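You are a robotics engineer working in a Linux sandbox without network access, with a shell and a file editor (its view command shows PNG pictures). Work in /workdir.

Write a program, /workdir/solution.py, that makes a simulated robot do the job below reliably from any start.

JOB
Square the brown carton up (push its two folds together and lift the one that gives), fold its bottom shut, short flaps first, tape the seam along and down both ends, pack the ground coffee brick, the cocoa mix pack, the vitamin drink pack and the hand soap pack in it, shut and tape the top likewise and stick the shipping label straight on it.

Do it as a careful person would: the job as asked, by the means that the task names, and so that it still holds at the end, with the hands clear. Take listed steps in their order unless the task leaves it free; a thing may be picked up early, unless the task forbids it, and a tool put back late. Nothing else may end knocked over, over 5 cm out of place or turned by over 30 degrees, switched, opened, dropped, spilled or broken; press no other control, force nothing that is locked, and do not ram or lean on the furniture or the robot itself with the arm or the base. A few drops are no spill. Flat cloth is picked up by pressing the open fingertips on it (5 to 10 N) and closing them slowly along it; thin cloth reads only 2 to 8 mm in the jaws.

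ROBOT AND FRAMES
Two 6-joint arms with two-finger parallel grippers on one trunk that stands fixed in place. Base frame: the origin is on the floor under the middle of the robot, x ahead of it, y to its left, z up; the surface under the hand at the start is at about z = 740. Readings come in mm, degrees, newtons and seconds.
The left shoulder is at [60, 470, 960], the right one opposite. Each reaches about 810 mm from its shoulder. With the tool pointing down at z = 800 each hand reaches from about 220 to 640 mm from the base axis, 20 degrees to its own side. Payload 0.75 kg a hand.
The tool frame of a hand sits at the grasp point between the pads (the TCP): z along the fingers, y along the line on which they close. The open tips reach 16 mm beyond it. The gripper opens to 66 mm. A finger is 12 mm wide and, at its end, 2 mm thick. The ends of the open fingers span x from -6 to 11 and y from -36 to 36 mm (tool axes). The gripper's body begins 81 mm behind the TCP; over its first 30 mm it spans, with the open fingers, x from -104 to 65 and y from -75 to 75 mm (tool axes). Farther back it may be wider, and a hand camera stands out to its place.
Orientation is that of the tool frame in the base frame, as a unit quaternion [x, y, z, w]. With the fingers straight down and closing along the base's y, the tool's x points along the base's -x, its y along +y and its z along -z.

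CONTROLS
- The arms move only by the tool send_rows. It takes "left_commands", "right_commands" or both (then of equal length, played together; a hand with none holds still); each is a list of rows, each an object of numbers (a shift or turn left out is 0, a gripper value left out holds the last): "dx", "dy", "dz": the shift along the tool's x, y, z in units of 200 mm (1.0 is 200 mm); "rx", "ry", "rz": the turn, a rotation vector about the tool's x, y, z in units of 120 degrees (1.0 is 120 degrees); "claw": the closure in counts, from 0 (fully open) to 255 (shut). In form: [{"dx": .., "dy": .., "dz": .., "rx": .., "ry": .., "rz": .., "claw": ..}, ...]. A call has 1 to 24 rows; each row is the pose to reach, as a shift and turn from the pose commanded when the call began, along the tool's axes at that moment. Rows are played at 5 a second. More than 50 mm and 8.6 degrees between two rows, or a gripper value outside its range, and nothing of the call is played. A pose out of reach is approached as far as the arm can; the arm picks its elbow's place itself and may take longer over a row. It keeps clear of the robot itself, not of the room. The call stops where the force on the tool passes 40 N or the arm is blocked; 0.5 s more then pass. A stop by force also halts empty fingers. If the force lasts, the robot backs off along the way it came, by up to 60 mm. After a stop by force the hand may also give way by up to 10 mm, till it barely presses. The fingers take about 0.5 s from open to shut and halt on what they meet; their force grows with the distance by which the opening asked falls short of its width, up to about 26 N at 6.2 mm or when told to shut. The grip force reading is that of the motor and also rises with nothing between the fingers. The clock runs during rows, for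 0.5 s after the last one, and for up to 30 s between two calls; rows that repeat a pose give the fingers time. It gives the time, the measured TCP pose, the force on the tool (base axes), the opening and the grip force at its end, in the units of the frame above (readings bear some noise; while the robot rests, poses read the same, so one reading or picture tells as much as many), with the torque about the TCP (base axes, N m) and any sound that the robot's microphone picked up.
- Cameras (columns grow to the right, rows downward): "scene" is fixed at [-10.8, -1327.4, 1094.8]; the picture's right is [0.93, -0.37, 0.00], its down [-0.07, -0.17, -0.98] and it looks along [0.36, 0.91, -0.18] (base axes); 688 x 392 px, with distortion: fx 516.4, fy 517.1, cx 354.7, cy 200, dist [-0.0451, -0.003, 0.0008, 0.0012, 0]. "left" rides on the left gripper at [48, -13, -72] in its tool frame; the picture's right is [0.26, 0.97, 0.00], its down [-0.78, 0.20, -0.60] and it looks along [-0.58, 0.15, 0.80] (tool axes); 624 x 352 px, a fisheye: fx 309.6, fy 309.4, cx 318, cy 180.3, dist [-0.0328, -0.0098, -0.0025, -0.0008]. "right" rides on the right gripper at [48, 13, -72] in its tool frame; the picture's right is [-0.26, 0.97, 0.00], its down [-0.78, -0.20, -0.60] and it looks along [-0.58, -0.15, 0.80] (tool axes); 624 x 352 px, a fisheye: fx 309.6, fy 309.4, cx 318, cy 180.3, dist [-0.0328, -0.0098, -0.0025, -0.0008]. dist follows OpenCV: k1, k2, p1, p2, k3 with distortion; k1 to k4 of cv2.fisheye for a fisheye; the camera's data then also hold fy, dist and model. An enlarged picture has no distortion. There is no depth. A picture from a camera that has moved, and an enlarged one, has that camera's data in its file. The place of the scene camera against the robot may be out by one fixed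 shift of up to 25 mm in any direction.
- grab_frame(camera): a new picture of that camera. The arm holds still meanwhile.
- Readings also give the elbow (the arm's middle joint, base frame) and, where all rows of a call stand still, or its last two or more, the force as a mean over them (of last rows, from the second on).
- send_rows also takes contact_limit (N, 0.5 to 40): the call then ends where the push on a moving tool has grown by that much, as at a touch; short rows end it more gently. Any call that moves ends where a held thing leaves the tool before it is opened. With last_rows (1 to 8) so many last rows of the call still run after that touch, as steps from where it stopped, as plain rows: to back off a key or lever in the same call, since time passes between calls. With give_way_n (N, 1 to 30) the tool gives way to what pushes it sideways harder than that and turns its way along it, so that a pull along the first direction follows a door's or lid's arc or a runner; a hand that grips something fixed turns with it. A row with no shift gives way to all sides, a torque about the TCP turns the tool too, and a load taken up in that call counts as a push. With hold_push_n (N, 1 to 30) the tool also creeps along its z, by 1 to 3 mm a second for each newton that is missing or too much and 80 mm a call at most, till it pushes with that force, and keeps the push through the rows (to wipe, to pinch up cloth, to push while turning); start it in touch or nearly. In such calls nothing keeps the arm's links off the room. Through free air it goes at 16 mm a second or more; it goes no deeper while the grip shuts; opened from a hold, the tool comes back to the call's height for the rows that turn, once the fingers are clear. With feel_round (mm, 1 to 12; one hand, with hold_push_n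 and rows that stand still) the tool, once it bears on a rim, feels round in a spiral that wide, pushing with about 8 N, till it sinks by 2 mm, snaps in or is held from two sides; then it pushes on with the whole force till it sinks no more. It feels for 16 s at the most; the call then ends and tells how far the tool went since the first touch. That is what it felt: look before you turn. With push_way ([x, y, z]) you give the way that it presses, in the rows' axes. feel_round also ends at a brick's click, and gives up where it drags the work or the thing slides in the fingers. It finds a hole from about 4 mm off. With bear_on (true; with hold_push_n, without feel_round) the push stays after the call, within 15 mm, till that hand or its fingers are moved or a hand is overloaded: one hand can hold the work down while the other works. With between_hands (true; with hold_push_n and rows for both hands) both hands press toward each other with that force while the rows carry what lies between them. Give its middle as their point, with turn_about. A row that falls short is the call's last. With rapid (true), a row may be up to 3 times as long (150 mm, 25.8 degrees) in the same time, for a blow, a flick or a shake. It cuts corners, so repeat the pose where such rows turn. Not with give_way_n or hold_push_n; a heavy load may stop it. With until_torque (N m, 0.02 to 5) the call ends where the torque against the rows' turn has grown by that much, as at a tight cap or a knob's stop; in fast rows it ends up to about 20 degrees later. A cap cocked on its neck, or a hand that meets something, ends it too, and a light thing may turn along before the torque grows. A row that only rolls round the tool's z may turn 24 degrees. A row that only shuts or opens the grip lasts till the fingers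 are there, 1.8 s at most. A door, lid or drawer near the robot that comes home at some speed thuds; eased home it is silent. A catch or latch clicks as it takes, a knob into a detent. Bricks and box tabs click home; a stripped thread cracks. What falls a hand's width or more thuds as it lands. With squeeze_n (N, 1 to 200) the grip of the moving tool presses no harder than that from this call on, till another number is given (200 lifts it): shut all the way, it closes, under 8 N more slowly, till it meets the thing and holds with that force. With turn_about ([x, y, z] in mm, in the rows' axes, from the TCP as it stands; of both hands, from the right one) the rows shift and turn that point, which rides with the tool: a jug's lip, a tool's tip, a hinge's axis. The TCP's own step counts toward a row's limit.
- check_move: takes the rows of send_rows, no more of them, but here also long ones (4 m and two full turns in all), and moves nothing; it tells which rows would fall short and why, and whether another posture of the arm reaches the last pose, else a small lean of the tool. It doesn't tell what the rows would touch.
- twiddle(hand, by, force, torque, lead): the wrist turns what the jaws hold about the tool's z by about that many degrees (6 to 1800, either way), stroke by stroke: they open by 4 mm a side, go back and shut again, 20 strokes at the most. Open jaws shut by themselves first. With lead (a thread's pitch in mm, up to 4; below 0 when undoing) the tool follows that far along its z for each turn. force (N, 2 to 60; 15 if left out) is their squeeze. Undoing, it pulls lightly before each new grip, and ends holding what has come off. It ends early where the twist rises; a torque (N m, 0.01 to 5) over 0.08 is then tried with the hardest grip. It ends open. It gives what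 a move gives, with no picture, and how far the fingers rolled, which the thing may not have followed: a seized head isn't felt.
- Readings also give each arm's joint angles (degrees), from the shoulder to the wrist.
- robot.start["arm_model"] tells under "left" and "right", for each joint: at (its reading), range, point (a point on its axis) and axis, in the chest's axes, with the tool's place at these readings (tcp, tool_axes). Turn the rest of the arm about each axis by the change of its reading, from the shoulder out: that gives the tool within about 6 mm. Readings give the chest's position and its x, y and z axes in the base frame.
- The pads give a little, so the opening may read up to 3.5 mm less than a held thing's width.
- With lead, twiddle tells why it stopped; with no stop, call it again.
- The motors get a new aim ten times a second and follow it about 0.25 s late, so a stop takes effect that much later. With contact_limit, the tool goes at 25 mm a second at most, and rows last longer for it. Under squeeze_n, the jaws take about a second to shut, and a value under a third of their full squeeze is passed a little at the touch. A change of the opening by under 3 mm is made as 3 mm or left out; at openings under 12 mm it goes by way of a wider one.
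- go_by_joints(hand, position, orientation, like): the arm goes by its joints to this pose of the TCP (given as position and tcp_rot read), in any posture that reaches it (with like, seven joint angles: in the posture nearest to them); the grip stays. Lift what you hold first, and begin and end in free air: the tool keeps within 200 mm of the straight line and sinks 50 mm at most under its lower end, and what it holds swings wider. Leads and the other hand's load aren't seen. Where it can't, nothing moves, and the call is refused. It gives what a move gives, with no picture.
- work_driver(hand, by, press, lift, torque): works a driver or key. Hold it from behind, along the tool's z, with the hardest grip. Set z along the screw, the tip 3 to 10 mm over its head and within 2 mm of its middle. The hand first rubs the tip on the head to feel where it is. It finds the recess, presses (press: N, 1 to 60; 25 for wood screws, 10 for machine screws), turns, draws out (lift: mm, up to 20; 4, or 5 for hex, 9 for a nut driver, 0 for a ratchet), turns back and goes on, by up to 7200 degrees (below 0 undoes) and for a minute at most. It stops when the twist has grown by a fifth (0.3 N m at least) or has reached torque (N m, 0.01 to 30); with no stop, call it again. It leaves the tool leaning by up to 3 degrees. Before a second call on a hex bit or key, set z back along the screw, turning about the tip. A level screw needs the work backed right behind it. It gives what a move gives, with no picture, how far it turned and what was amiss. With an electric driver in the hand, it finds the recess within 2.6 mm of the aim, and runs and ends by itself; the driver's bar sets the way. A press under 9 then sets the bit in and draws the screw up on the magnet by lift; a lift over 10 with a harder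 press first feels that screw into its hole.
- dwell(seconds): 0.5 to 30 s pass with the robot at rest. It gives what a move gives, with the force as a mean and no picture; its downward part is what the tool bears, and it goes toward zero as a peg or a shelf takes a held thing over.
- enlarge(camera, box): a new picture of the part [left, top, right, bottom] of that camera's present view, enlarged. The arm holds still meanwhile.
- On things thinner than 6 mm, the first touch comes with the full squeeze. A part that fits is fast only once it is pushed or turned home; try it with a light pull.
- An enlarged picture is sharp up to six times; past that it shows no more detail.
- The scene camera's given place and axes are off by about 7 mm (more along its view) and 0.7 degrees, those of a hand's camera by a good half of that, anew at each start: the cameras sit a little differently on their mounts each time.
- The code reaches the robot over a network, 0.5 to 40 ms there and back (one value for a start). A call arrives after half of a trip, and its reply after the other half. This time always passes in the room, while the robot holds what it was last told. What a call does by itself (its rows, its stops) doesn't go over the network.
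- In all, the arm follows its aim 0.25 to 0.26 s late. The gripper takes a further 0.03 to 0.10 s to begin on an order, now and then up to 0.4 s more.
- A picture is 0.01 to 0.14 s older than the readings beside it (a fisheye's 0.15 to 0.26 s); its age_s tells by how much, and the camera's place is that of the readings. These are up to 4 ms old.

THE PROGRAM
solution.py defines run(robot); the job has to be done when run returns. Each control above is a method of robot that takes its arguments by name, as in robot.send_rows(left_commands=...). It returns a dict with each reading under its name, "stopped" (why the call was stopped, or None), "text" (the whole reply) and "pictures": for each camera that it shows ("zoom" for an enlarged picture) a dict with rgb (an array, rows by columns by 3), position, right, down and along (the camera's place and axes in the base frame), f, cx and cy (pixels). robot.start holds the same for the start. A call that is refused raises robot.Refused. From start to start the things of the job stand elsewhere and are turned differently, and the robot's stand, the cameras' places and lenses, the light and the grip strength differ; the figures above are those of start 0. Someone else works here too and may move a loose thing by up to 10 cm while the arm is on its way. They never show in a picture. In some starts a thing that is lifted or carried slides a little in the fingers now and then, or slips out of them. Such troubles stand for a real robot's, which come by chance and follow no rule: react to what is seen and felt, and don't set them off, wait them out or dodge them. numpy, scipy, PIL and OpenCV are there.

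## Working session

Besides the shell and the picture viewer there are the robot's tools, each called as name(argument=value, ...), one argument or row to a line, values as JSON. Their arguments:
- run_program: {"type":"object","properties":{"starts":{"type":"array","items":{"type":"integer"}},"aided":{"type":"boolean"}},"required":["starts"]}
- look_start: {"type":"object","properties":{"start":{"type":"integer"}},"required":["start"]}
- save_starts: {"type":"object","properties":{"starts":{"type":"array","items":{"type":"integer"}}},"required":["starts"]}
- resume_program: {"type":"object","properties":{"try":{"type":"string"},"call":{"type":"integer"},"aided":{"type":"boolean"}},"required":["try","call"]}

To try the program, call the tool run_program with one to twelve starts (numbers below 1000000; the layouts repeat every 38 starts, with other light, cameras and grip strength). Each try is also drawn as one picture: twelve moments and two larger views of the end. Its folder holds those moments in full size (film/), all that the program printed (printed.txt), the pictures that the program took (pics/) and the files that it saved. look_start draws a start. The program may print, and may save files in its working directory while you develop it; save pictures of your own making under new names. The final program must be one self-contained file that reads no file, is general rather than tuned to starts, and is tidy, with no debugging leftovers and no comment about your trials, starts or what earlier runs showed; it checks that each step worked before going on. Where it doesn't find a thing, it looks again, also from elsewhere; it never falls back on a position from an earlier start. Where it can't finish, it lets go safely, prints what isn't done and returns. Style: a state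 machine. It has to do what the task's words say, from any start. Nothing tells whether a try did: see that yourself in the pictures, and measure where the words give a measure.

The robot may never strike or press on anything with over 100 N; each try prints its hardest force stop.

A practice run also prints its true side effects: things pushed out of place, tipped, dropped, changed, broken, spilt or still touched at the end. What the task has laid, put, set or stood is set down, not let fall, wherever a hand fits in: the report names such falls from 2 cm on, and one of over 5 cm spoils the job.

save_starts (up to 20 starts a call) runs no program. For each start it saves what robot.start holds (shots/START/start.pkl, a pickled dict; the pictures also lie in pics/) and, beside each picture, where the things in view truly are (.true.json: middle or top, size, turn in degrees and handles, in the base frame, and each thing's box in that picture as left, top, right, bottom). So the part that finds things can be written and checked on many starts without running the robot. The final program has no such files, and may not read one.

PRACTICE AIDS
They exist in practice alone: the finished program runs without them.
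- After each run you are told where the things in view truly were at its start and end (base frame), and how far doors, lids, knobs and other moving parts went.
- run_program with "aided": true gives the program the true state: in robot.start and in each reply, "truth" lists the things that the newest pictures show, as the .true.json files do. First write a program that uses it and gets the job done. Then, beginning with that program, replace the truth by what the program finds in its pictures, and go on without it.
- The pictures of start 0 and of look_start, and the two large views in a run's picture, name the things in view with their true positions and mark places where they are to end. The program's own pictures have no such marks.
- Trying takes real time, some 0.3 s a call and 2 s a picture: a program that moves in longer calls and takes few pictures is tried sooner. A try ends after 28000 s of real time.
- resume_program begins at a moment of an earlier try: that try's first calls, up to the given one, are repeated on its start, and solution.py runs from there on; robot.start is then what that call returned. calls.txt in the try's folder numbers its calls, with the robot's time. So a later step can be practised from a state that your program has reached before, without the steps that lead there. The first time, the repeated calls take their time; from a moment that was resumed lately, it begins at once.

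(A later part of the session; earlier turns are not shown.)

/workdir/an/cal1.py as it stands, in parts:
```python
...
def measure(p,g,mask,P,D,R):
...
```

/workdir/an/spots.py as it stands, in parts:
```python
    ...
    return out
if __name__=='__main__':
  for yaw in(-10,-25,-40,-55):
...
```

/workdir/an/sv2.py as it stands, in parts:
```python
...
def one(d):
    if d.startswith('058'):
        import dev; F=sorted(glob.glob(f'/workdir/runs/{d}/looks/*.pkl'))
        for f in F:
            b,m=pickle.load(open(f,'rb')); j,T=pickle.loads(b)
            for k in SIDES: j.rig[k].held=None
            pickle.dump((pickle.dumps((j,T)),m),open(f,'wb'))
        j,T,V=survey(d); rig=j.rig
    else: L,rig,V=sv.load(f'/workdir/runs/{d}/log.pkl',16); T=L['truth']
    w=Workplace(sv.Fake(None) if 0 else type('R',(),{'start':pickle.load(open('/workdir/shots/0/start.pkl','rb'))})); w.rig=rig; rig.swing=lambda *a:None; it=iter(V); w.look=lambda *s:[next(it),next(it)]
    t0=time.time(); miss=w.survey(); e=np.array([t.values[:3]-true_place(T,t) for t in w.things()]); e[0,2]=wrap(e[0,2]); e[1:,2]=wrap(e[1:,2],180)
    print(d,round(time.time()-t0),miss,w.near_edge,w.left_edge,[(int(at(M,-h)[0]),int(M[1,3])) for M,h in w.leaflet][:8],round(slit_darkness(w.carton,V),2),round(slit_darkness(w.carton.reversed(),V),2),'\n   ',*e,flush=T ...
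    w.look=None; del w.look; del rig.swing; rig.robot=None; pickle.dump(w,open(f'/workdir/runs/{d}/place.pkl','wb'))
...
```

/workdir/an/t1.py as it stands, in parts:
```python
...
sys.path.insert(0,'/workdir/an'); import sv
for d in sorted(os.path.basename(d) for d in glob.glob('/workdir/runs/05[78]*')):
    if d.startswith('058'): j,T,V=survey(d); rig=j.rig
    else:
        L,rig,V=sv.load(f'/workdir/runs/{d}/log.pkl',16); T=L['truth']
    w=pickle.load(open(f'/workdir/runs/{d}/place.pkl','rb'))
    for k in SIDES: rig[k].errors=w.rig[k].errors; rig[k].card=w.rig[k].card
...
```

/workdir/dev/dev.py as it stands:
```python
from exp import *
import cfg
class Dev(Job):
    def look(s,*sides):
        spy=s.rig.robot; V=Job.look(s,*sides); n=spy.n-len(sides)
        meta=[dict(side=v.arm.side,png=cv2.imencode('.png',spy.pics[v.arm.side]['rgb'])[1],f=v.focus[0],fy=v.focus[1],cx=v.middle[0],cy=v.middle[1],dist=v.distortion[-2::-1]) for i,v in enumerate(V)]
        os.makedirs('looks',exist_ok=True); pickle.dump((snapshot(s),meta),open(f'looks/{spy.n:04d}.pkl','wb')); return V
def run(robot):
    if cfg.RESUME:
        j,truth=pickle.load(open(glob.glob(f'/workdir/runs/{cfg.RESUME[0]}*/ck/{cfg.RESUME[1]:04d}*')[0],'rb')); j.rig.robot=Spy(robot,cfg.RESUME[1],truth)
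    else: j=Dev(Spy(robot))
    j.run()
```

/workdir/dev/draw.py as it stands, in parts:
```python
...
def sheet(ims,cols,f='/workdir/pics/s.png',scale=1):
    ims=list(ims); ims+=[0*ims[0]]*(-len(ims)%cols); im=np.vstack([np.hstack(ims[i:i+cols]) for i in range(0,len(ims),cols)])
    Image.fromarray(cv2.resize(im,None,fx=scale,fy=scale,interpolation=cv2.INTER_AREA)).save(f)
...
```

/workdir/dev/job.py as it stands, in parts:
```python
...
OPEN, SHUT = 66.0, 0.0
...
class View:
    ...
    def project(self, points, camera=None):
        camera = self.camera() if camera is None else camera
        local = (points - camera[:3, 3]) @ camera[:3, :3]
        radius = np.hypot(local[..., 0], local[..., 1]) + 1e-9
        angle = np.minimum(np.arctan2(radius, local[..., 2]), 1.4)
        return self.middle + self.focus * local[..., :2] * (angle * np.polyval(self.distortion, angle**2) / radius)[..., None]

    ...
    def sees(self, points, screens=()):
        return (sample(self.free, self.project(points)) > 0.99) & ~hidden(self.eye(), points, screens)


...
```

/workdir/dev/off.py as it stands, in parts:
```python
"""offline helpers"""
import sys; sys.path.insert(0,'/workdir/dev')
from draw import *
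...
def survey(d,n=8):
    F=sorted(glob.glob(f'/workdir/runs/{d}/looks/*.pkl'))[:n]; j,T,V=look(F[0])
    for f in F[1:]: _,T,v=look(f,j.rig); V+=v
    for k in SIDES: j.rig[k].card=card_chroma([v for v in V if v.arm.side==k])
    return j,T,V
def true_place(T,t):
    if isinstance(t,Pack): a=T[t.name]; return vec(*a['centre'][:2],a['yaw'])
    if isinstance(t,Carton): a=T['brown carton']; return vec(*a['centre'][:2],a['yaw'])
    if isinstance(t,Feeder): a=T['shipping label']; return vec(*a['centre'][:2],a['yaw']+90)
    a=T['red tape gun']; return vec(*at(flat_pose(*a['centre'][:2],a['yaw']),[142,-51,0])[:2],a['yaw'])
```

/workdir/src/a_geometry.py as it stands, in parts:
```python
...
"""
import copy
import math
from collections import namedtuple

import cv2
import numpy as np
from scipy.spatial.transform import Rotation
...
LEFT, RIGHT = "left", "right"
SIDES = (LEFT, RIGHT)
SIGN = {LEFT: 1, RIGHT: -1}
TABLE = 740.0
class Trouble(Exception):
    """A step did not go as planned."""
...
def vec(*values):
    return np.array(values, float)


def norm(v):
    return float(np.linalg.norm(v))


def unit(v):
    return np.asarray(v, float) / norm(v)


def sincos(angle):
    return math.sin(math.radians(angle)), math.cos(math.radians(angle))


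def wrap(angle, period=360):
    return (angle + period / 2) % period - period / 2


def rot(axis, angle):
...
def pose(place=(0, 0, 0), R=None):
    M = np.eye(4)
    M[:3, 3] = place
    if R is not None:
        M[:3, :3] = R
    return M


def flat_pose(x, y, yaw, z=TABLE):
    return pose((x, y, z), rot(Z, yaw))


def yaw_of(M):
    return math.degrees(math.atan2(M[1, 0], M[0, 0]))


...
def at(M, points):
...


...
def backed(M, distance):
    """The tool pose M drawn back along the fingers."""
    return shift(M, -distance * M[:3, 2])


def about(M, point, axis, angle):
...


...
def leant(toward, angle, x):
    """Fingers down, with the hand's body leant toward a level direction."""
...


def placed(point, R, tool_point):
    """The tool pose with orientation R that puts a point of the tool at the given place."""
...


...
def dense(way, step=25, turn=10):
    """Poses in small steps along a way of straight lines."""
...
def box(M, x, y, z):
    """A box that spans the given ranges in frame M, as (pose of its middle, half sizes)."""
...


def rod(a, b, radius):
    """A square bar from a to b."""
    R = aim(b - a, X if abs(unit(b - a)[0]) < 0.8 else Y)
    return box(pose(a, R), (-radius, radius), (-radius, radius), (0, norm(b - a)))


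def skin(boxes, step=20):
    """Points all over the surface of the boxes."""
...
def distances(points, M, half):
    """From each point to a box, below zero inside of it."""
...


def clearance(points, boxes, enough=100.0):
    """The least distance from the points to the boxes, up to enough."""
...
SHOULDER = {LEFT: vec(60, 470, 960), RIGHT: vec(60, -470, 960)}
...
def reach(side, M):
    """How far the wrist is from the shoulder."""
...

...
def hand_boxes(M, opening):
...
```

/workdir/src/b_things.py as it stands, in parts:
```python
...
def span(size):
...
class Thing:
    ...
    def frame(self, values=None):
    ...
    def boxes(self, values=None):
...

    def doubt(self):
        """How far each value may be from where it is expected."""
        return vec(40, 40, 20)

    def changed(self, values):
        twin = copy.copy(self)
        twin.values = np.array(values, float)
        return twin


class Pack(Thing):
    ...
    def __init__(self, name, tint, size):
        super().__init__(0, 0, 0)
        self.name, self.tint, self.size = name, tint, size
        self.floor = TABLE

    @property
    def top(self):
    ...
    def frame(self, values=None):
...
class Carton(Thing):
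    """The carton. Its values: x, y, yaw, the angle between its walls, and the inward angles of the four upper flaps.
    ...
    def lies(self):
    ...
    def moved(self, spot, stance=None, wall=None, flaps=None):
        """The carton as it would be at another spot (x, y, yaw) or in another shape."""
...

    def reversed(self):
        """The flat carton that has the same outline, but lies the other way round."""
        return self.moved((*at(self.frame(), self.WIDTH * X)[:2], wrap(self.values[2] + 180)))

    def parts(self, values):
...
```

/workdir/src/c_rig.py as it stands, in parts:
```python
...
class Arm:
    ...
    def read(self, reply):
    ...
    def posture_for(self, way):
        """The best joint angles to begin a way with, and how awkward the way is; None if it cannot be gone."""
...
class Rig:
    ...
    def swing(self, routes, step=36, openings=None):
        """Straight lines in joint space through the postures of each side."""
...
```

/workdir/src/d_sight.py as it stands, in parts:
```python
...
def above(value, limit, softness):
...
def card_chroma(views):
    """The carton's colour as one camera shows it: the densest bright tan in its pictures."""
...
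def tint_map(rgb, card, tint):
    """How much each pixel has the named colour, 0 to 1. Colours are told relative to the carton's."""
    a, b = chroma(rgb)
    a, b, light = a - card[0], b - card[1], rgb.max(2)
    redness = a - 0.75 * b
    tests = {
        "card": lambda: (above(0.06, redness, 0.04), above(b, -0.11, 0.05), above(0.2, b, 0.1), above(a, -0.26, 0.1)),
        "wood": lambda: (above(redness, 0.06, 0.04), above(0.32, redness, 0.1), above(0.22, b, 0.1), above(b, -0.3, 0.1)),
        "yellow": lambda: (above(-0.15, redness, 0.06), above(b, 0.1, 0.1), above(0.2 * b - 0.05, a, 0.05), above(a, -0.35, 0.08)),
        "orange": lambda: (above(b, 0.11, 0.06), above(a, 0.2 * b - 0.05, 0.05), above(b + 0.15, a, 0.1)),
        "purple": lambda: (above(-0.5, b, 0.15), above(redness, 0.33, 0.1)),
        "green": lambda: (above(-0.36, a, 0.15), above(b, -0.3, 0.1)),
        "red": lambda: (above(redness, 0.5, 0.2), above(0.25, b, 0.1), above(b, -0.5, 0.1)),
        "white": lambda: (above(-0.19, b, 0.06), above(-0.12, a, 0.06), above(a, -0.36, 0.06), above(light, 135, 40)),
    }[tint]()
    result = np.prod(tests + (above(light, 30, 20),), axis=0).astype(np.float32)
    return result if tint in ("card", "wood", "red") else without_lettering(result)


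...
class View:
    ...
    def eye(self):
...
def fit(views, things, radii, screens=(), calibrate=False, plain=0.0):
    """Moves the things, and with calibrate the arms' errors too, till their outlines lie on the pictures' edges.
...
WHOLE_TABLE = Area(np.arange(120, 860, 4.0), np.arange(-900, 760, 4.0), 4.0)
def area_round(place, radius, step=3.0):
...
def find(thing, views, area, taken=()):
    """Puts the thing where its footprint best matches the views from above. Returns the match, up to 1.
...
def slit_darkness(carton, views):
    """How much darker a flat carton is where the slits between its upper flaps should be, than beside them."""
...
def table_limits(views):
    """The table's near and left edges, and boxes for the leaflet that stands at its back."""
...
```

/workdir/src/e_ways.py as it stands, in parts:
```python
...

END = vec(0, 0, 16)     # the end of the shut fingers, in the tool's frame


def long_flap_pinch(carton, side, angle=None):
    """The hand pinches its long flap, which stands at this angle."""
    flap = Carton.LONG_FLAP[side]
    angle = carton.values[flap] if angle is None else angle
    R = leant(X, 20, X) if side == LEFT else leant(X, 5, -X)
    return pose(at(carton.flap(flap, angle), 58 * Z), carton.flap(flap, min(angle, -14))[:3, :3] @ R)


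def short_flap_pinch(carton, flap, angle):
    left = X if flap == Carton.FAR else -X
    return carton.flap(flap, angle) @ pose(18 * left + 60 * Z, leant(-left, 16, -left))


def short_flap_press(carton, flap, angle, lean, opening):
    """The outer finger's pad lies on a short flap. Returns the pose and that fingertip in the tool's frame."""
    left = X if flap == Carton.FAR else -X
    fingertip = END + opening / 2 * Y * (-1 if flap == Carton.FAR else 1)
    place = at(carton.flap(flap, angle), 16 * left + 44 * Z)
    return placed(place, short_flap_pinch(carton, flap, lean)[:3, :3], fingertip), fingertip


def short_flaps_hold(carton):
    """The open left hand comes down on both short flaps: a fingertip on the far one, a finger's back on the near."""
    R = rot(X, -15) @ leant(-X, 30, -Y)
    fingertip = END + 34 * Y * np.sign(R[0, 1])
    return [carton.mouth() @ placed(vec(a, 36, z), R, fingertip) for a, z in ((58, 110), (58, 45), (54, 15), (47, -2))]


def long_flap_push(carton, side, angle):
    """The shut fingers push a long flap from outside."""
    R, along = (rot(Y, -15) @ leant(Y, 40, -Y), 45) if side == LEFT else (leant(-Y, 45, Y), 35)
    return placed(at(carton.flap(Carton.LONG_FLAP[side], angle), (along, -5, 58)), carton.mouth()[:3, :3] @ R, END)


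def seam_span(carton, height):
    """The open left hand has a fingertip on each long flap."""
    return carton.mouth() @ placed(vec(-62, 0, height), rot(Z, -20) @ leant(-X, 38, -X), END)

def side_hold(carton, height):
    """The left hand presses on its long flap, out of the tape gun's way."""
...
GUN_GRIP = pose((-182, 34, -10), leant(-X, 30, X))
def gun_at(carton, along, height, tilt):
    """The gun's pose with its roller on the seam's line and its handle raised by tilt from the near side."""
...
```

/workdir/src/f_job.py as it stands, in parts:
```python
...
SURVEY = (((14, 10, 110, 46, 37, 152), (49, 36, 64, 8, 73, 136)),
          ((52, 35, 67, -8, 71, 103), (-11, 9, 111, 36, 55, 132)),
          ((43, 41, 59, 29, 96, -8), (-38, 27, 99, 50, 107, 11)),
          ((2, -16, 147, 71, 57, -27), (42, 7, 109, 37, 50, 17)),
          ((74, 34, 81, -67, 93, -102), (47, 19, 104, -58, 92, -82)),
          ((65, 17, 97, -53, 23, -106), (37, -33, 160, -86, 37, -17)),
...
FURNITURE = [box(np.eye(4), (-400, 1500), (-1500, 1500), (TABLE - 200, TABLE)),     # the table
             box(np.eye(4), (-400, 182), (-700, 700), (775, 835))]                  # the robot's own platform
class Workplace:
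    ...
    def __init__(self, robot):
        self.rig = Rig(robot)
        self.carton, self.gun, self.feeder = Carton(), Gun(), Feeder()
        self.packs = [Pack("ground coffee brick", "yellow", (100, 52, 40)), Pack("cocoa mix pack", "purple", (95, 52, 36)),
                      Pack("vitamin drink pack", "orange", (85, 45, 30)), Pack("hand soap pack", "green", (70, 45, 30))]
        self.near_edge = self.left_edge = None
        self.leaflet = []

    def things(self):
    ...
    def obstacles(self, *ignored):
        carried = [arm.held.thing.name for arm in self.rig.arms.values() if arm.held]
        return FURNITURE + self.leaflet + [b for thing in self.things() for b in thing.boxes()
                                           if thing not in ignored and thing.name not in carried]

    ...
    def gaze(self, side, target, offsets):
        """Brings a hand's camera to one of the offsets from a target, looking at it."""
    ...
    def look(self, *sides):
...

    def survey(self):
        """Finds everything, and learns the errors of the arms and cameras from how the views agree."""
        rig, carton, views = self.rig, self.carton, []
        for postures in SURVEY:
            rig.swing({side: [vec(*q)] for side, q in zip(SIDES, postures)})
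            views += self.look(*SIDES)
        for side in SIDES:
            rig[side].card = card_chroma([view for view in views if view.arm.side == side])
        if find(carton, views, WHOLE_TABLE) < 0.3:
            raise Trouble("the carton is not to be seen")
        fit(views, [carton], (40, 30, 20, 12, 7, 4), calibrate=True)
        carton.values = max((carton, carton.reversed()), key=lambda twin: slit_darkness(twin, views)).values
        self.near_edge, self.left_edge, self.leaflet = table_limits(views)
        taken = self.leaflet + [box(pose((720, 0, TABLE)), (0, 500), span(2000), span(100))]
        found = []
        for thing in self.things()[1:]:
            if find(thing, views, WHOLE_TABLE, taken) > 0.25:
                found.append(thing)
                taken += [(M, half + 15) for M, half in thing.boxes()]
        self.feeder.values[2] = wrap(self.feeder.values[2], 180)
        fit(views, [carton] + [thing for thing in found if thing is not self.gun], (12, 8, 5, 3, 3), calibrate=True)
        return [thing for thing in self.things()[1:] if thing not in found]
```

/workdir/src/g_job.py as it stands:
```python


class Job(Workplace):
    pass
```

```bash
cd /workdir; python3 - <<'E'
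import re
p='src/d_sight.py'; s=open(p).read()
s=s.replace("""    a, b, light = a - card[0], b - card[1], rgb.max(2)
""","""    burnt = rgb.min(2) > 235
    a, b, light = np.where(burnt, -0.21, a - card[0]), np.where(burnt, -0.31, b - card[1]), rgb.max(2)
""")
s=s.replace("above(light, 135, 40)),","above(light, 160, 40)),")
open(p,'w').write(s)
p='src/a_geometry.py'; s=open(p).read()
s=s.replace("import copy\nimport math\nfrom collections import namedtuple\n","import copy\nimport itertools\nimport math\nfrom collections import Counter, namedtuple\nfrom enum import Enum, auto\n")
s=s.replace('''def rod(a, b, radius):''','''def grown(boxes, by):
    return [(M, half + by) for M, half in boxes]


def rod(a, b, radius):''')
open(p,'w').write(s)
p='src/b_things.py'; s=open(p).read()
s=s.replace('''    def doubt(self):
        """How far each value''','''    def middle(self):
        corners = skin(self.boxes(), 500)
        return (corners.min(0) + corners.max(0)) / 2

    def doubt(self):
        """How far each value''')
s=s.replace('''        self.floor = TABLE

''','''        self.floor, self.packed = TABLE, False

''')
s=s.replace('''    def reversed(self):''','''    def centred(self, middle, yaw):
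        """The flat carton with the middle of its outline at this place."""
        return self.moved((*(middle[:2] - rot(Z, yaw)[:2, 0] * self.WIDTH / 2), yaw))

    def reversed(self):''')
s=s.replace("return self.moved((*at(self.frame(), self.WIDTH * X)[:2], wrap(self.values[2] + 180)))","return self.centred(self.middle(), wrap(self.values[2] + 180))")
open(p,'w').write(s)
p='src/e_ways.py'; s=open(p).read()
s=s.replace('''END = vec(0, 0, 16)     # the end of the shut fingers, in the tool's frame

''','''END = vec(0, 0, 16)     # the end of the shut fingers, in the tool's frame
EDGE = vec(11, 0, 16)   # its edge on the camera's side


def toward_shoulder(side, point):
    return unit((SHOULDER[side] - point) * (1, 1, 0))


def pack_grip(pack, flip, lean, offset, roll=0):
    """A hand's pose on a pack, in the pack's frame. With a lean above zero the housing hangs low."""
    return pose(R=rot(Z, flip)) @ pose((offset, 0, pack.size[2] - 3), rot(X, roll) @ leant(-X, lean, X))


def top_press(side, point, lean):
    """The shut fingers press on a level face, leant toward their shoulder with the camera's side down."""
    home = toward_shoulder(side, point)
    return placed(point, leant(home, lean, home), EDGE)


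def fixed_fold_stop(carton, wall, gap=0):
    """The left fingers at the fold that stays on the table; they lean out of the rising wall's way."""
    lean, height = (np.interp(wall, (25, 45, 62, 75, 90, 100), values)
                    for values in ((14, 20, 27, 35, 44, 48), (2, 2, 5, 14, 28, 36)))
    along = -Carton.LENGTH / 2 - gap + np.interp(wall, (45, 75, 90, 100), (1, 1, -3, -9))
    return carton.frame() @ placed(vec(along, 0, height), leant(-X, lean, X), EDGE)


def rising_fold_push(carton, wall, gap=0):
    """The right fingers at the fold that gives; toward the end they lean over it."""
    s, c = sincos(wall)
    lean = np.interp(wall, (45, 62, 75, 90, 100), (18, 3, -12, -26, -30))
    below = np.interp(wall, (0, 7, 75, 100), (4, 4, 8, 14))
    point = (Carton.LENGTH / 2 + Carton.WIDTH * c + gap + np.interp(wall, (25, 75, 100), (-1.5, 3, 8)), 0,
             Carton.BOARD + Carton.WIDTH * s - below)
    return carton.frame() @ placed(vec(*point), leant(X, lean, -X), EDGE)


def top_wall_press(carton, wall, height=0):
    """The left fingers press on the lying tube's upper wall, above its lower one."""
    s, c = sincos(wall)
    point = at(carton.frame(), (15 + Carton.WIDTH * c, 0, 2 * Carton.BOARD + Carton.WIDTH * s + height))
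    return top_press(LEFT, point, np.interp(wall, (100, 135), (42, 30)))

''')
open(p,'w').write(s)

p='src/f_job.py'; s=open(p).read()
s=s[:s.index("    def survey(self):")]+'''    def measure(self, thing, views, radii=(12, 7, 4, 3), **options):
        """Fits a thing to the views. Returns whether enough of its outline lies on their edges."""
        screens = [b for o in self.things() if o.name != thing.name and o in self.seen for b in o.boxes()]
        on_edges, in_view = fit(views, [thing], radii, screens, **options).get(thing, (0, 0))
        return on_edges >= max(12, 0.45 * in_view)

    def locate(self, thing, side):
        """Looks for a thing that lies on the table: where it was last seen, then from higher up and round about."""
        last, middle = thing.values.copy(), thing.middle()
        height = 300 if thing is self.carton else 220
        for aside, more in ((0 * X, 0), (0 * X, 110), (110 * Y, 60), (-110 * Y, 60), (-110 * X, 60), (110 * X, 60)):
            target = middle + aside
            home = toward_shoulder(side, target)
            self.gaze(side, target, [(height + more) * unit(Z + slant * home) for slant in (0.15, 0.5, 0.9)])
            views = self.look(side)
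            match = find(thing, views, area_round(target, 340 if thing is self.carton else 260), self.backdrop())
            if abs(wrap(thing.values[2] - last[2])) > 90 and thing.period == 180:
                thing.values = thing.reversed().values
            if match > 0.4 and self.measure(thing, views):
                self.seen.add(thing)
                return
            thing.values = last.copy()
        raise Trouble(f"the {thing.name} is not to be seen")

    def backdrop(self):
        return self.leaflet + [box(pose((740, 0, TABLE)), (0, 500), span(2000), span(100))]

    def survey(self):
        """Finds everything, and learns the errors of the arms and cameras from how the views agree."""
        rig, carton, views = self.rig, self.carton, []
        for postures in SURVEY:
            rig.swing({side: [vec(*q)] for side, q in zip(SIDES, postures)})
            views += self.look(*SIDES)
        for side in SIDES:
            rig[side].card = card_chroma([view for view in views if view.arm.side == side])
        if find(carton, views, WHOLE_TABLE) < 0.3:
            raise Trouble("the carton is not to be seen")
        fit(views, [carton], (40, 30, 20, 12, 7, 4), calibrate=True)
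        carton.values = max((carton, carton.reversed()), key=lambda twin: slit_darkness(twin, views)).values
        self.near_edge, self.left_edge, self.leaflet = table_limits(views)
        self.seen, taken = {carton}, self.backdrop()
        for thing in self.things()[1:]:
            if find(thing, views, WHOLE_TABLE, taken) > 0.25:
                self.seen.add(thing)
                taken += grown(thing.boxes(), 15)
        self.feeder.values[2] = wrap(self.feeder.values[2], 180)
        fit(views, [thing for thing in self.things() if thing in self.seen - {self.gun}], (12, 8, 5, 3, 3), calibrate=True)
        for thing in self.things():
            side = RIGHT if thing is self.gun else LEFT
            if thing not in self.seen:
                thing.values[:2] = SHOULDER[side][:2] + (400, -200 if side == LEFT else -100)
            if thing not in self.seen or thing is self.gun:
                self.locate(thing, side)
'''
s=s.replace('''        self.leaflet = []
''','''        self.leaflet, self.seen = [], set()
''')
s=s.replace("if thing not in ignored and thing.name not in carried]","if thing in self.seen and thing not in ignored and thing.name not in carried]")
open(p,'w').write(s)
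p='src/b_things.py'; s=open(p).read()
s=s.replace('''    def changed(self, values):''','''    def reversed(self):
        return self.changed(np.r_[self.values[:2], wrap(self.values[2] + 180)])

    def changed(self, values):''')
open(p,'w').write(s)
E
cat > src/g_plan.py <<'E'


# ---------------------------------------------------------------------------------------------
# Where on the table each piece of work is done
# ---------------------------------------------------------------------------------------------

def squaring_ways(carton):
    return [(LEFT, fixed_fold_stop(carton, wall)) for wall in (2, 100)] + \
           [(RIGHT, rising_fold_push(carton, wall)) for wall in (2, 60, 100)] + [(LEFT, top_wall_press(carton, 100, 20))]


def closing_ways(carton):
    ways = [(side, long_flap_pinch(carton, side, angle)) for side in SIDES for angle in (0, -75)]
    ways += [(RIGHT, short_flap_pinch(carton, flap, 8)) for flap in (Carton.FAR, Carton.NEAR)]
    ways += [(side, long_flap_push(carton, side, 90)) for side in SIDES]
    ways += [(LEFT, short_flaps_hold(carton)[-1]), (LEFT, seam_span(carton, 3)), (LEFT, side_hold(carton, 3))]
    return ways + [(RIGHT, gun_at(carton, *place) @ GUN_GRIP) for place in ((125, 13, 85), (-135, -50, 34))]


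def footprint(carton, margin=0):
    """A box round a lying carton's outline or a standing carton's walls."""
    x = (-110, 260) if carton.lies() else span(228)
    y = span(254 if carton.lies() else 158)
    return box(carton.frame(), (x[0] - margin, x[1] + margin), (y[0] - margin, y[1] + margin), (0, 60))


class Planner(Workplace):
    """Chooses the spots for the work, and where the packs wait meanwhile."""

    def __init__(self, robot):
        super().__init__(robot)
        self.squaring_spot = self.closing_spot = self.packing_spot = None

    def fixtures(self):
        return FURNITURE[1:] + self.leaflet + self.feeder.boxes() + self.gun.boxes()

    def awkwardness(self, ways, shapes, room=30):
        """By how many mm the hands have to stretch, and they or the carton's shapes come too near to what stands fast."""
        fixtures, hand = self.fixtures(), skin(hand_boxes(np.eye(4), SHUT), 60)
        stretch = sum(max(0, reach(side, M) - 545) for side, M in ways)
        cramp = sum(max(0, 20 - clearance(at(M, hand), fixtures, 20)) for _, M in ways)
        return stretch + 2 * cramp + 3 * sum(max(0, room - clearance(skin([shape], 30), fixtures, room)) for shape in shapes)

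    def overhang(self, carton, margin):
        return max(0, self.near_edge + margin - skin([footprint(carton)], 500)[:, 0].min())

    def choose_spots(self):
        def best(preferred, xs, ys, yaws, cost):
            return min((vec(*spot) for spot in itertools.product(xs, ys, yaws)),
                       key=lambda spot: cost(spot) + 0.15 * norm((spot - preferred) * (1, 1, 3)))

        def for_squaring(spot):
            carton = self.carton.moved(spot, "flat")
            leaning = box(carton.frame(), (-200, -110), span(254), (45, 110))
            return self.awkwardness(squaring_ways(carton), [footprint(carton), leaning]) + self.overhang(carton, -50)

        def for_closing(spot):
            tall, low = (self.carton.moved(spot, stance, 90, [0] * 4) for stance in ("upturned", "upright"))
            roller = box(low.frame(), (110, 160), span(60), (30, 100))
            return self.awkwardness(closing_ways(tall) + closing_ways(low), [footprint(low), roller]) / 2 + \\
                3 * self.overhang(low, 5)

        self.squaring_spot = best((370, -125, -90), range(320, 410, 15), range(-155, -90, 15), (-100, -90, -80), for_squaring)
        self.closing_spot = best((375, -65, -18), range(330, 410, 15), range(-140, -40, 15), (-32, -25, -18, -11), for_closing)

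    def slide_plan(self):
        """The places of the flat carton on its way to the squaring spot; it is turned where there is room for that."""
        carton, goal = self.carton, self.carton.moved(self.squaring_spot)
        yaw, turn = carton.values[2], wrap(goal.values[2] - carton.values[2])
        if abs(turn) < 7:
            return [carton, carton.centred(goal.middle(), yaw)]

        def plan(middle):
            return [carton] + [carton.centred(middle, yaw + share * turn) for share in np.linspace(0, 1, 2 + int(abs(turn) / 15))]

        def cost(middle):
            presses = [(side, top_press(side, middle + SIGN[side] * 85 * Y, 32)) for side in SIDES]
            return self.awkwardness(presses, [footprint(stage) for stage in plan(middle)[1:]], 25) + \\
                0.05 * norm(middle - goal.middle()) + max(0, self.near_edge + 90 - middle[0])

        return plan(min((vec(x, y, TABLE) for x in range(310, 450, 15) for y in range(-275, -150, 15)), key=cost)) + [goal]

    def work_zones(self):
        """Boxes in which no pack may lie."""
        stages = [stage.frame() for stage in self.slide_plan()]
        zones = [footprint(self.carton.moved((*M[:2, 3], yaw_of(M))), 22) for M in dense(stages, 50, 15)[1:]]
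        M = flat_pose(*self.squaring_spot)
        zones += [box(M, (-185, -110), span(290), (0, 60)), box(M, (-300, -110), span(110), (0, 60))]
        return zones + [footprint(self.carton.moved(self.closing_spot, "upright"), 75)]

    def parking_places(self, pack, side):
        """Places (x, y, yaw) for a pack, the best first. The right hand only brings it within the left one's reach."""
        spots = np.array(list(itertools.product(np.arange(self.near_edge + 35, 690, 15.0),
                                                np.arange(-60, self.left_edge - 30, 15.0), range(0, 180, 30))))
        outline = skin(pack.boxes(vec(0, 0, 0)), 35)
        outline = outline[outline[:, 2] == outline[:, 2].max()]
        turned = {yaw: outline @ rot(Z, yaw).T for yaw in set(spots[:, 2])}
        points = np.array([turned[yaw] + (x, y, 0) for x, y, yaw in spots])

        def gap(boxes):
            return np.min([distances(points, *b).min(1) for b in boxes], 0)

        neighbours = gap([b for o in self.packs + [self.carton] if o is not pack and not getattr(o, "packed", False)
                          for b in o.boxes()])
        edges = np.minimum(points[..., 0].min(1) - self.near_edge, self.left_edge - points[..., 1].max(1))
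        stretch = np.linalg.norm(spots[:, :2] - SHOULDER[LEFT][:2], axis=1)
        costs = 4 * np.maximum(0, 22 - edges) + 3 * np.maximum(0, 26 - neighbours) + 2 * np.maximum(0, 55 - gap(self.fixtures()))
        costs += np.maximum(0, stretch - 520) + np.maximum(0, 260 - stretch)
        allowed = (edges > 2) & (neighbours > 10)
        if side == LEFT:
            room = gap(self.work_zones())
            costs, allowed = costs - 0.3 * np.minimum(room, 110), allowed & (room > 0)
        else:
            costs += 2 * np.maximum(0, np.linalg.norm(spots[:, :2] - SHOULDER[RIGHT][:2], axis=1) - 540)
        return [spots[i] for i in np.argsort(costs) if allowed[i]]

    def grip_cost(self, side, pack, spot, grip):
        """How awkward it is for a hand to be at a pack that lies at this spot; infinite where it cannot be there."""
        M = pack.frame(spot) @ grip
        found = self.rig[side].posture_for([backed(M, 50), M])
        points = at(M, skin(hand_boxes(np.eye(4), min(OPEN, pack.size[1] + 14)), 12))
        room = clearance(points, self.obstacles(pack)[1:], 25)
        return found[0] + 4 * (25 - room) if found and room > 2 and reach(side, M) < 588 else math.inf

    def next_to_park(self):
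        """The hand, pack, grip and place of the next move that clears the work zones; None when they are clear."""
        zones = self.work_zones()
        waiting = [pack for pack in self.packs if clearance(skin(pack.boxes(), 15), zones) < -4]
        for side in SIDES:
            takes = [(self.grip_cost(side, pack, pack.values, grip) + abs(lean) + abs(offset), pack, grip)
                     for pack in waiting for flip in (0, 180) for lean in (0, 18, -18, 30, -35) for offset in (0, 14, -14)
                     for grip in [pack_grip(pack, flip, lean, offset)]]
            places = {}
            for cost, pack, grip in sorted(takes, key=lambda take: take[0])[:12]:
                if cost < math.inf:
                    if pack not in places:
                        places[pack] = self.parking_places(pack, side)[:25]
                    puts = [(self.grip_cost(side, pack, spot, grip) + 4 * rank, spot)
                            for rank, place in enumerate(places[pack]) for spot in (place, place + (0, 0, 180))]
                    cost, spot = min(puts, key=lambda put: put[0], default=(math.inf, None))
                    if cost < math.inf:
                        return side, pack, grip, spot
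        if waiting:
            raise Trouble(f"the {waiting[0].name} cannot be moved out of the way")
        return None
E
sed -i 's/\\\\$/\\/' src/g_plan.py; rm src/g_job.py
cat > src/h_job.py <<'E'


class Job(Planner):
    pass
E
./build.sh
cat > an/plan1.py <<'E'
import sys; sys.path.insert(0,'/workdir/dev')
from off import *
def load(d):
    j=Job(type('R',(),{'start':pickle.load(open('/workdir/shots/0/start.pkl','rb'))})); w=pickle.load(open(f'/workdir/runs/{d}/place.pkl','rb'))
    if d.startswith('058'): T=pickle.loads(pickle.load(open(sorted(glob.glob(f'/workdir/runs/{d}/looks/*.pkl'))[-1],'rb'))[0])[1]
    else: T=pickle.load(open(f'/workdir/runs/{d}/log.pkl','rb'))['truth']
    j.near_edge,j.left_edge,j.leaflet=w.near_edge,w.left_edge,w.leaflet
    for t in j.things(): t.values[:3]=true_place(T,t)
    j.feeder.values[2]=wrap(j.feeder.values[2],180); j.seen=set(j.things()); return j
S=.4; px=lambda p:(int((560-p[1])*S),int((780-p[0])*S))
def draw(im,boxes,col,fill=False):
    for M,h in boxes:
        P=cv2.convexHull(np.array([px(p) for p in skin([(M,h)],2000)]))
        cv2.fillConvexPoly(im,P,col) if fill else cv2.polylines(im,[P],True,col,1)
COL=[(230,200,0),(120,0,160),(255,120,0),(0,170,0)]
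def one(d):
    j=load(d); t0=time.time(); j.choose_spots(); t1=time.time(); im=np.full((270,520,3),255,np.uint8); o=[]
    draw(im,j.work_zones(),(255,225,225),True); draw(im,j.fixtures(),(90,90,90)); draw(im,[footprint(j.carton)],(180,120,60))
    draw(im,[footprint(j.carton.moved(j.squaring_spot))],(255,0,0)); draw(im,[footprint(j.carton.moved(j.closing_spot,'upright'))],(0,0,255))
    cv2.polylines(im,[np.array([px(p) for p in((780,j.left_edge),(j.near_edge,j.left_edge),(j.near_edge,-800))])],False,(0,0,0))
    for p,c in zip(j.packs,COL): draw(im,p.boxes(),c)
    try:
        while (m:=j.next_to_park()) and len(o)<8: m[1].values=m[3]; o.append(m[0][0]+':'+m[1].name[:4])
    except Trouble as e: o.append(str(e))
    for p,c in zip(j.packs,COL): draw(im,p.boxes(),c,True)
    cv2.putText(im,d[9:],(3,18),0,.6,(0,0,0),2); print(d[9:],round(t1-t0),round(time.time()-t1),j.squaring_spot,j.closing_spot,*o,flush=True); return im
if __name__=='__main__':
    from multiprocessing import Pool
    sheet(Pool(2).map(one,[os.path.basename(d) for d in sorted(glob.glob('/workdir/runs/05[78]*'))],1),3)
E
OMP_NUM_THREADS=1 python3 an/plan1.py
```

```text
1529 dev/job.py
0 9 8 [ 335. -125.  -90.] [ 360. -110.  -11.] l:hand l:coco l:grou r:vita l:vita
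13 9 13 [ 365. -110.  -90.] [375. -65. -18.] l:grou l:coco
15 7 6 [ 365. -125.  -90.] [405. -80. -11.] l:grou l:coco r:vita l:vita
17 5 8 [ 365. -125.  -90.] [375. -65. -18.] l:vita l:coco
3 7 5 [ 335. -125.  -90.] [375. -95. -11.] l:grou l:coco l:vita
5 7 6 [ 365. -125.  -90.] [405. -80. -11.] l:grou
9 9 6 [335. -95. -90.] [360. -65. -18.] l:grou
6 7 16 [ 365. -125.  -90.] [ 375. -110.  -11.] l:hand l:coco l:vita l:grou
10 8 4 [ 350. -110.  -90.] [390. -95. -11.] l:coco l:grou the vitamin drink pack cannot be moved out of the way
2 8 19 [335. -95. -90.] [ 330. -110.  -18.] l:hand l:coco l:grou r:vita l:vita
4 8 13 [ 335. -110.  -90.] [345. -80. -18.] l:grou l:hand l:vita the cocoa mix pack cannot be moved out of the way
8 5 7 [ 365. -125.  -90.] [375. -65. -18.] l:grou l:vita l:coco
```

View /workdir/pics/s.png

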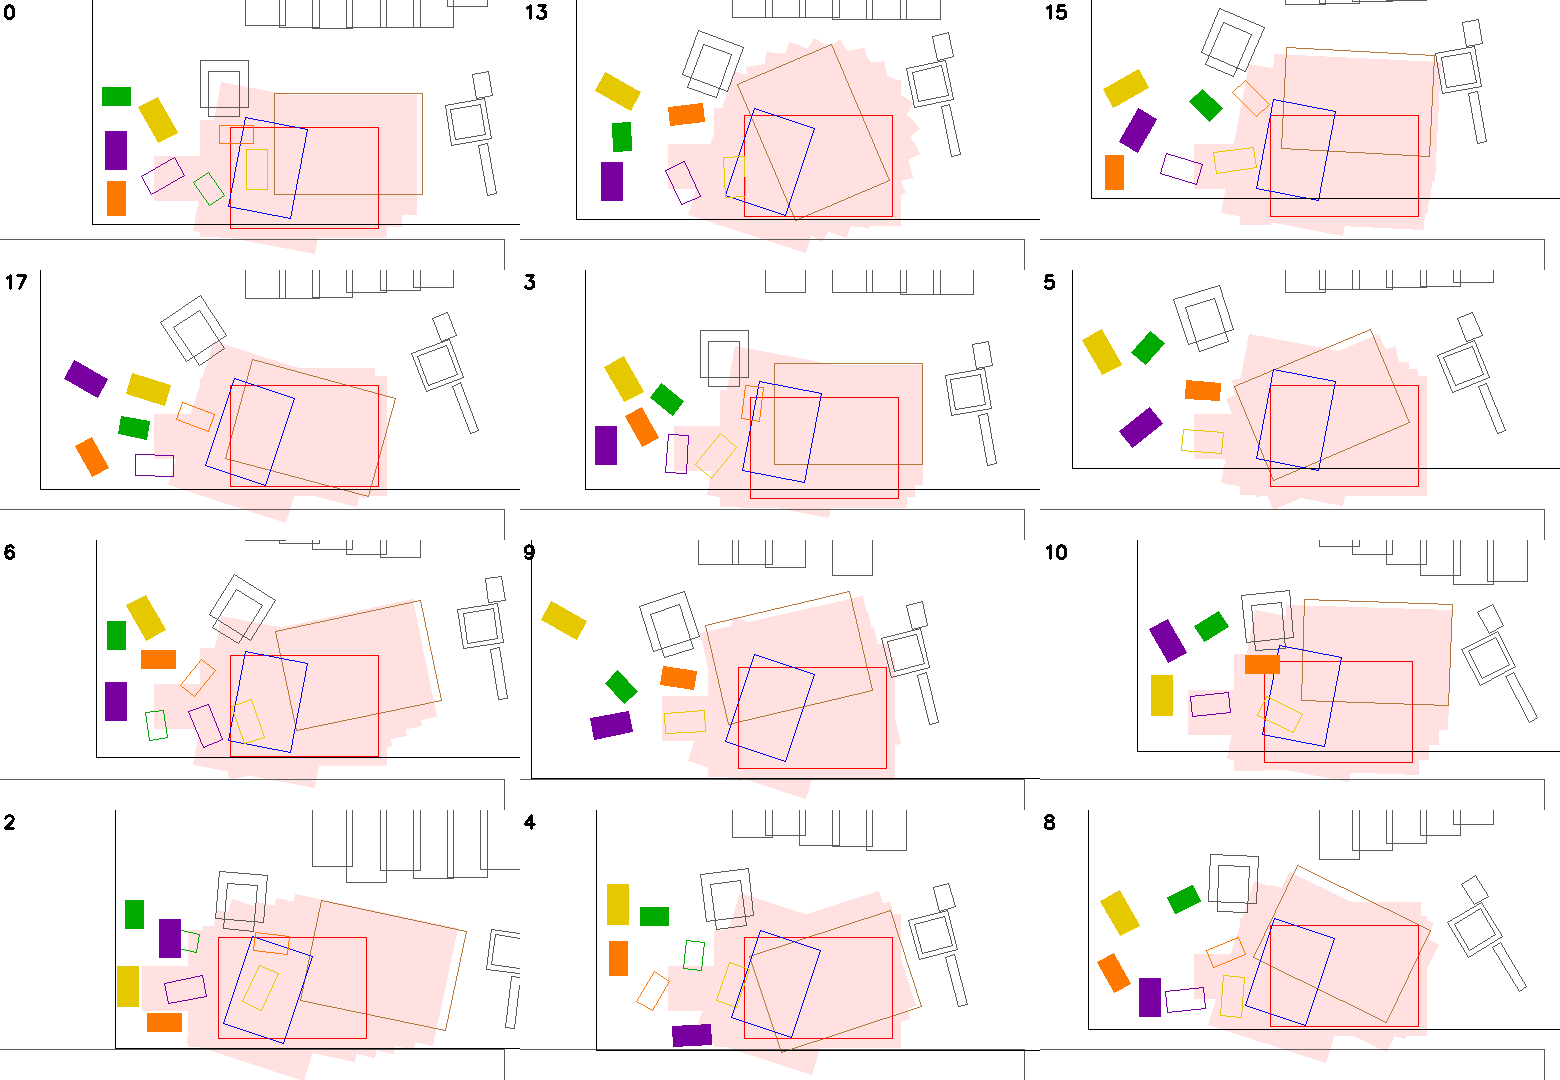

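```bash
cd /workdir; cat > an/t1.py <<'E'
import sys; sys.path.insert(0,'/workdir/dev')
from off import *
d='058_start4'; j,T,V=survey(d); w=pickle.load(open(f'/workdir/runs/{d}/place.pkl','rb'))
for k in SIDES: j.rig[k].errors=w.rig[k].errors
P=np.array([[182,y,z] for y in range(-700,700,10) for z in (775,835)],float); ims=[]
for v in V:
    if v.sees(np.array([[200,90,780.]]))[0]:
        im=v.rgb.clip(0,255).astype(np.uint8).copy(); im=(255*(im/255)**.6).astype(np.uint8)
        for p,s in zip(v.project(P),v.sees(P)):
            if s: cv2.circle(im,tuple(int(x) for x in p),1,(255,0,0),-1)
        ims.append(im)
print(len(ims),T['cocoa mix pack']); sheet(ims[:4],2)
E
python3 an/t1.py
```

```text
2 {'name': 'cocoa mix pack', 'centre': [216.0, 130.0, 758.0], 'size': [95.0, 52.0, 36.0], 'yaw': -87.0, 'tilt': 0, 'foot_top_z': [740.0, 776.0]}
```

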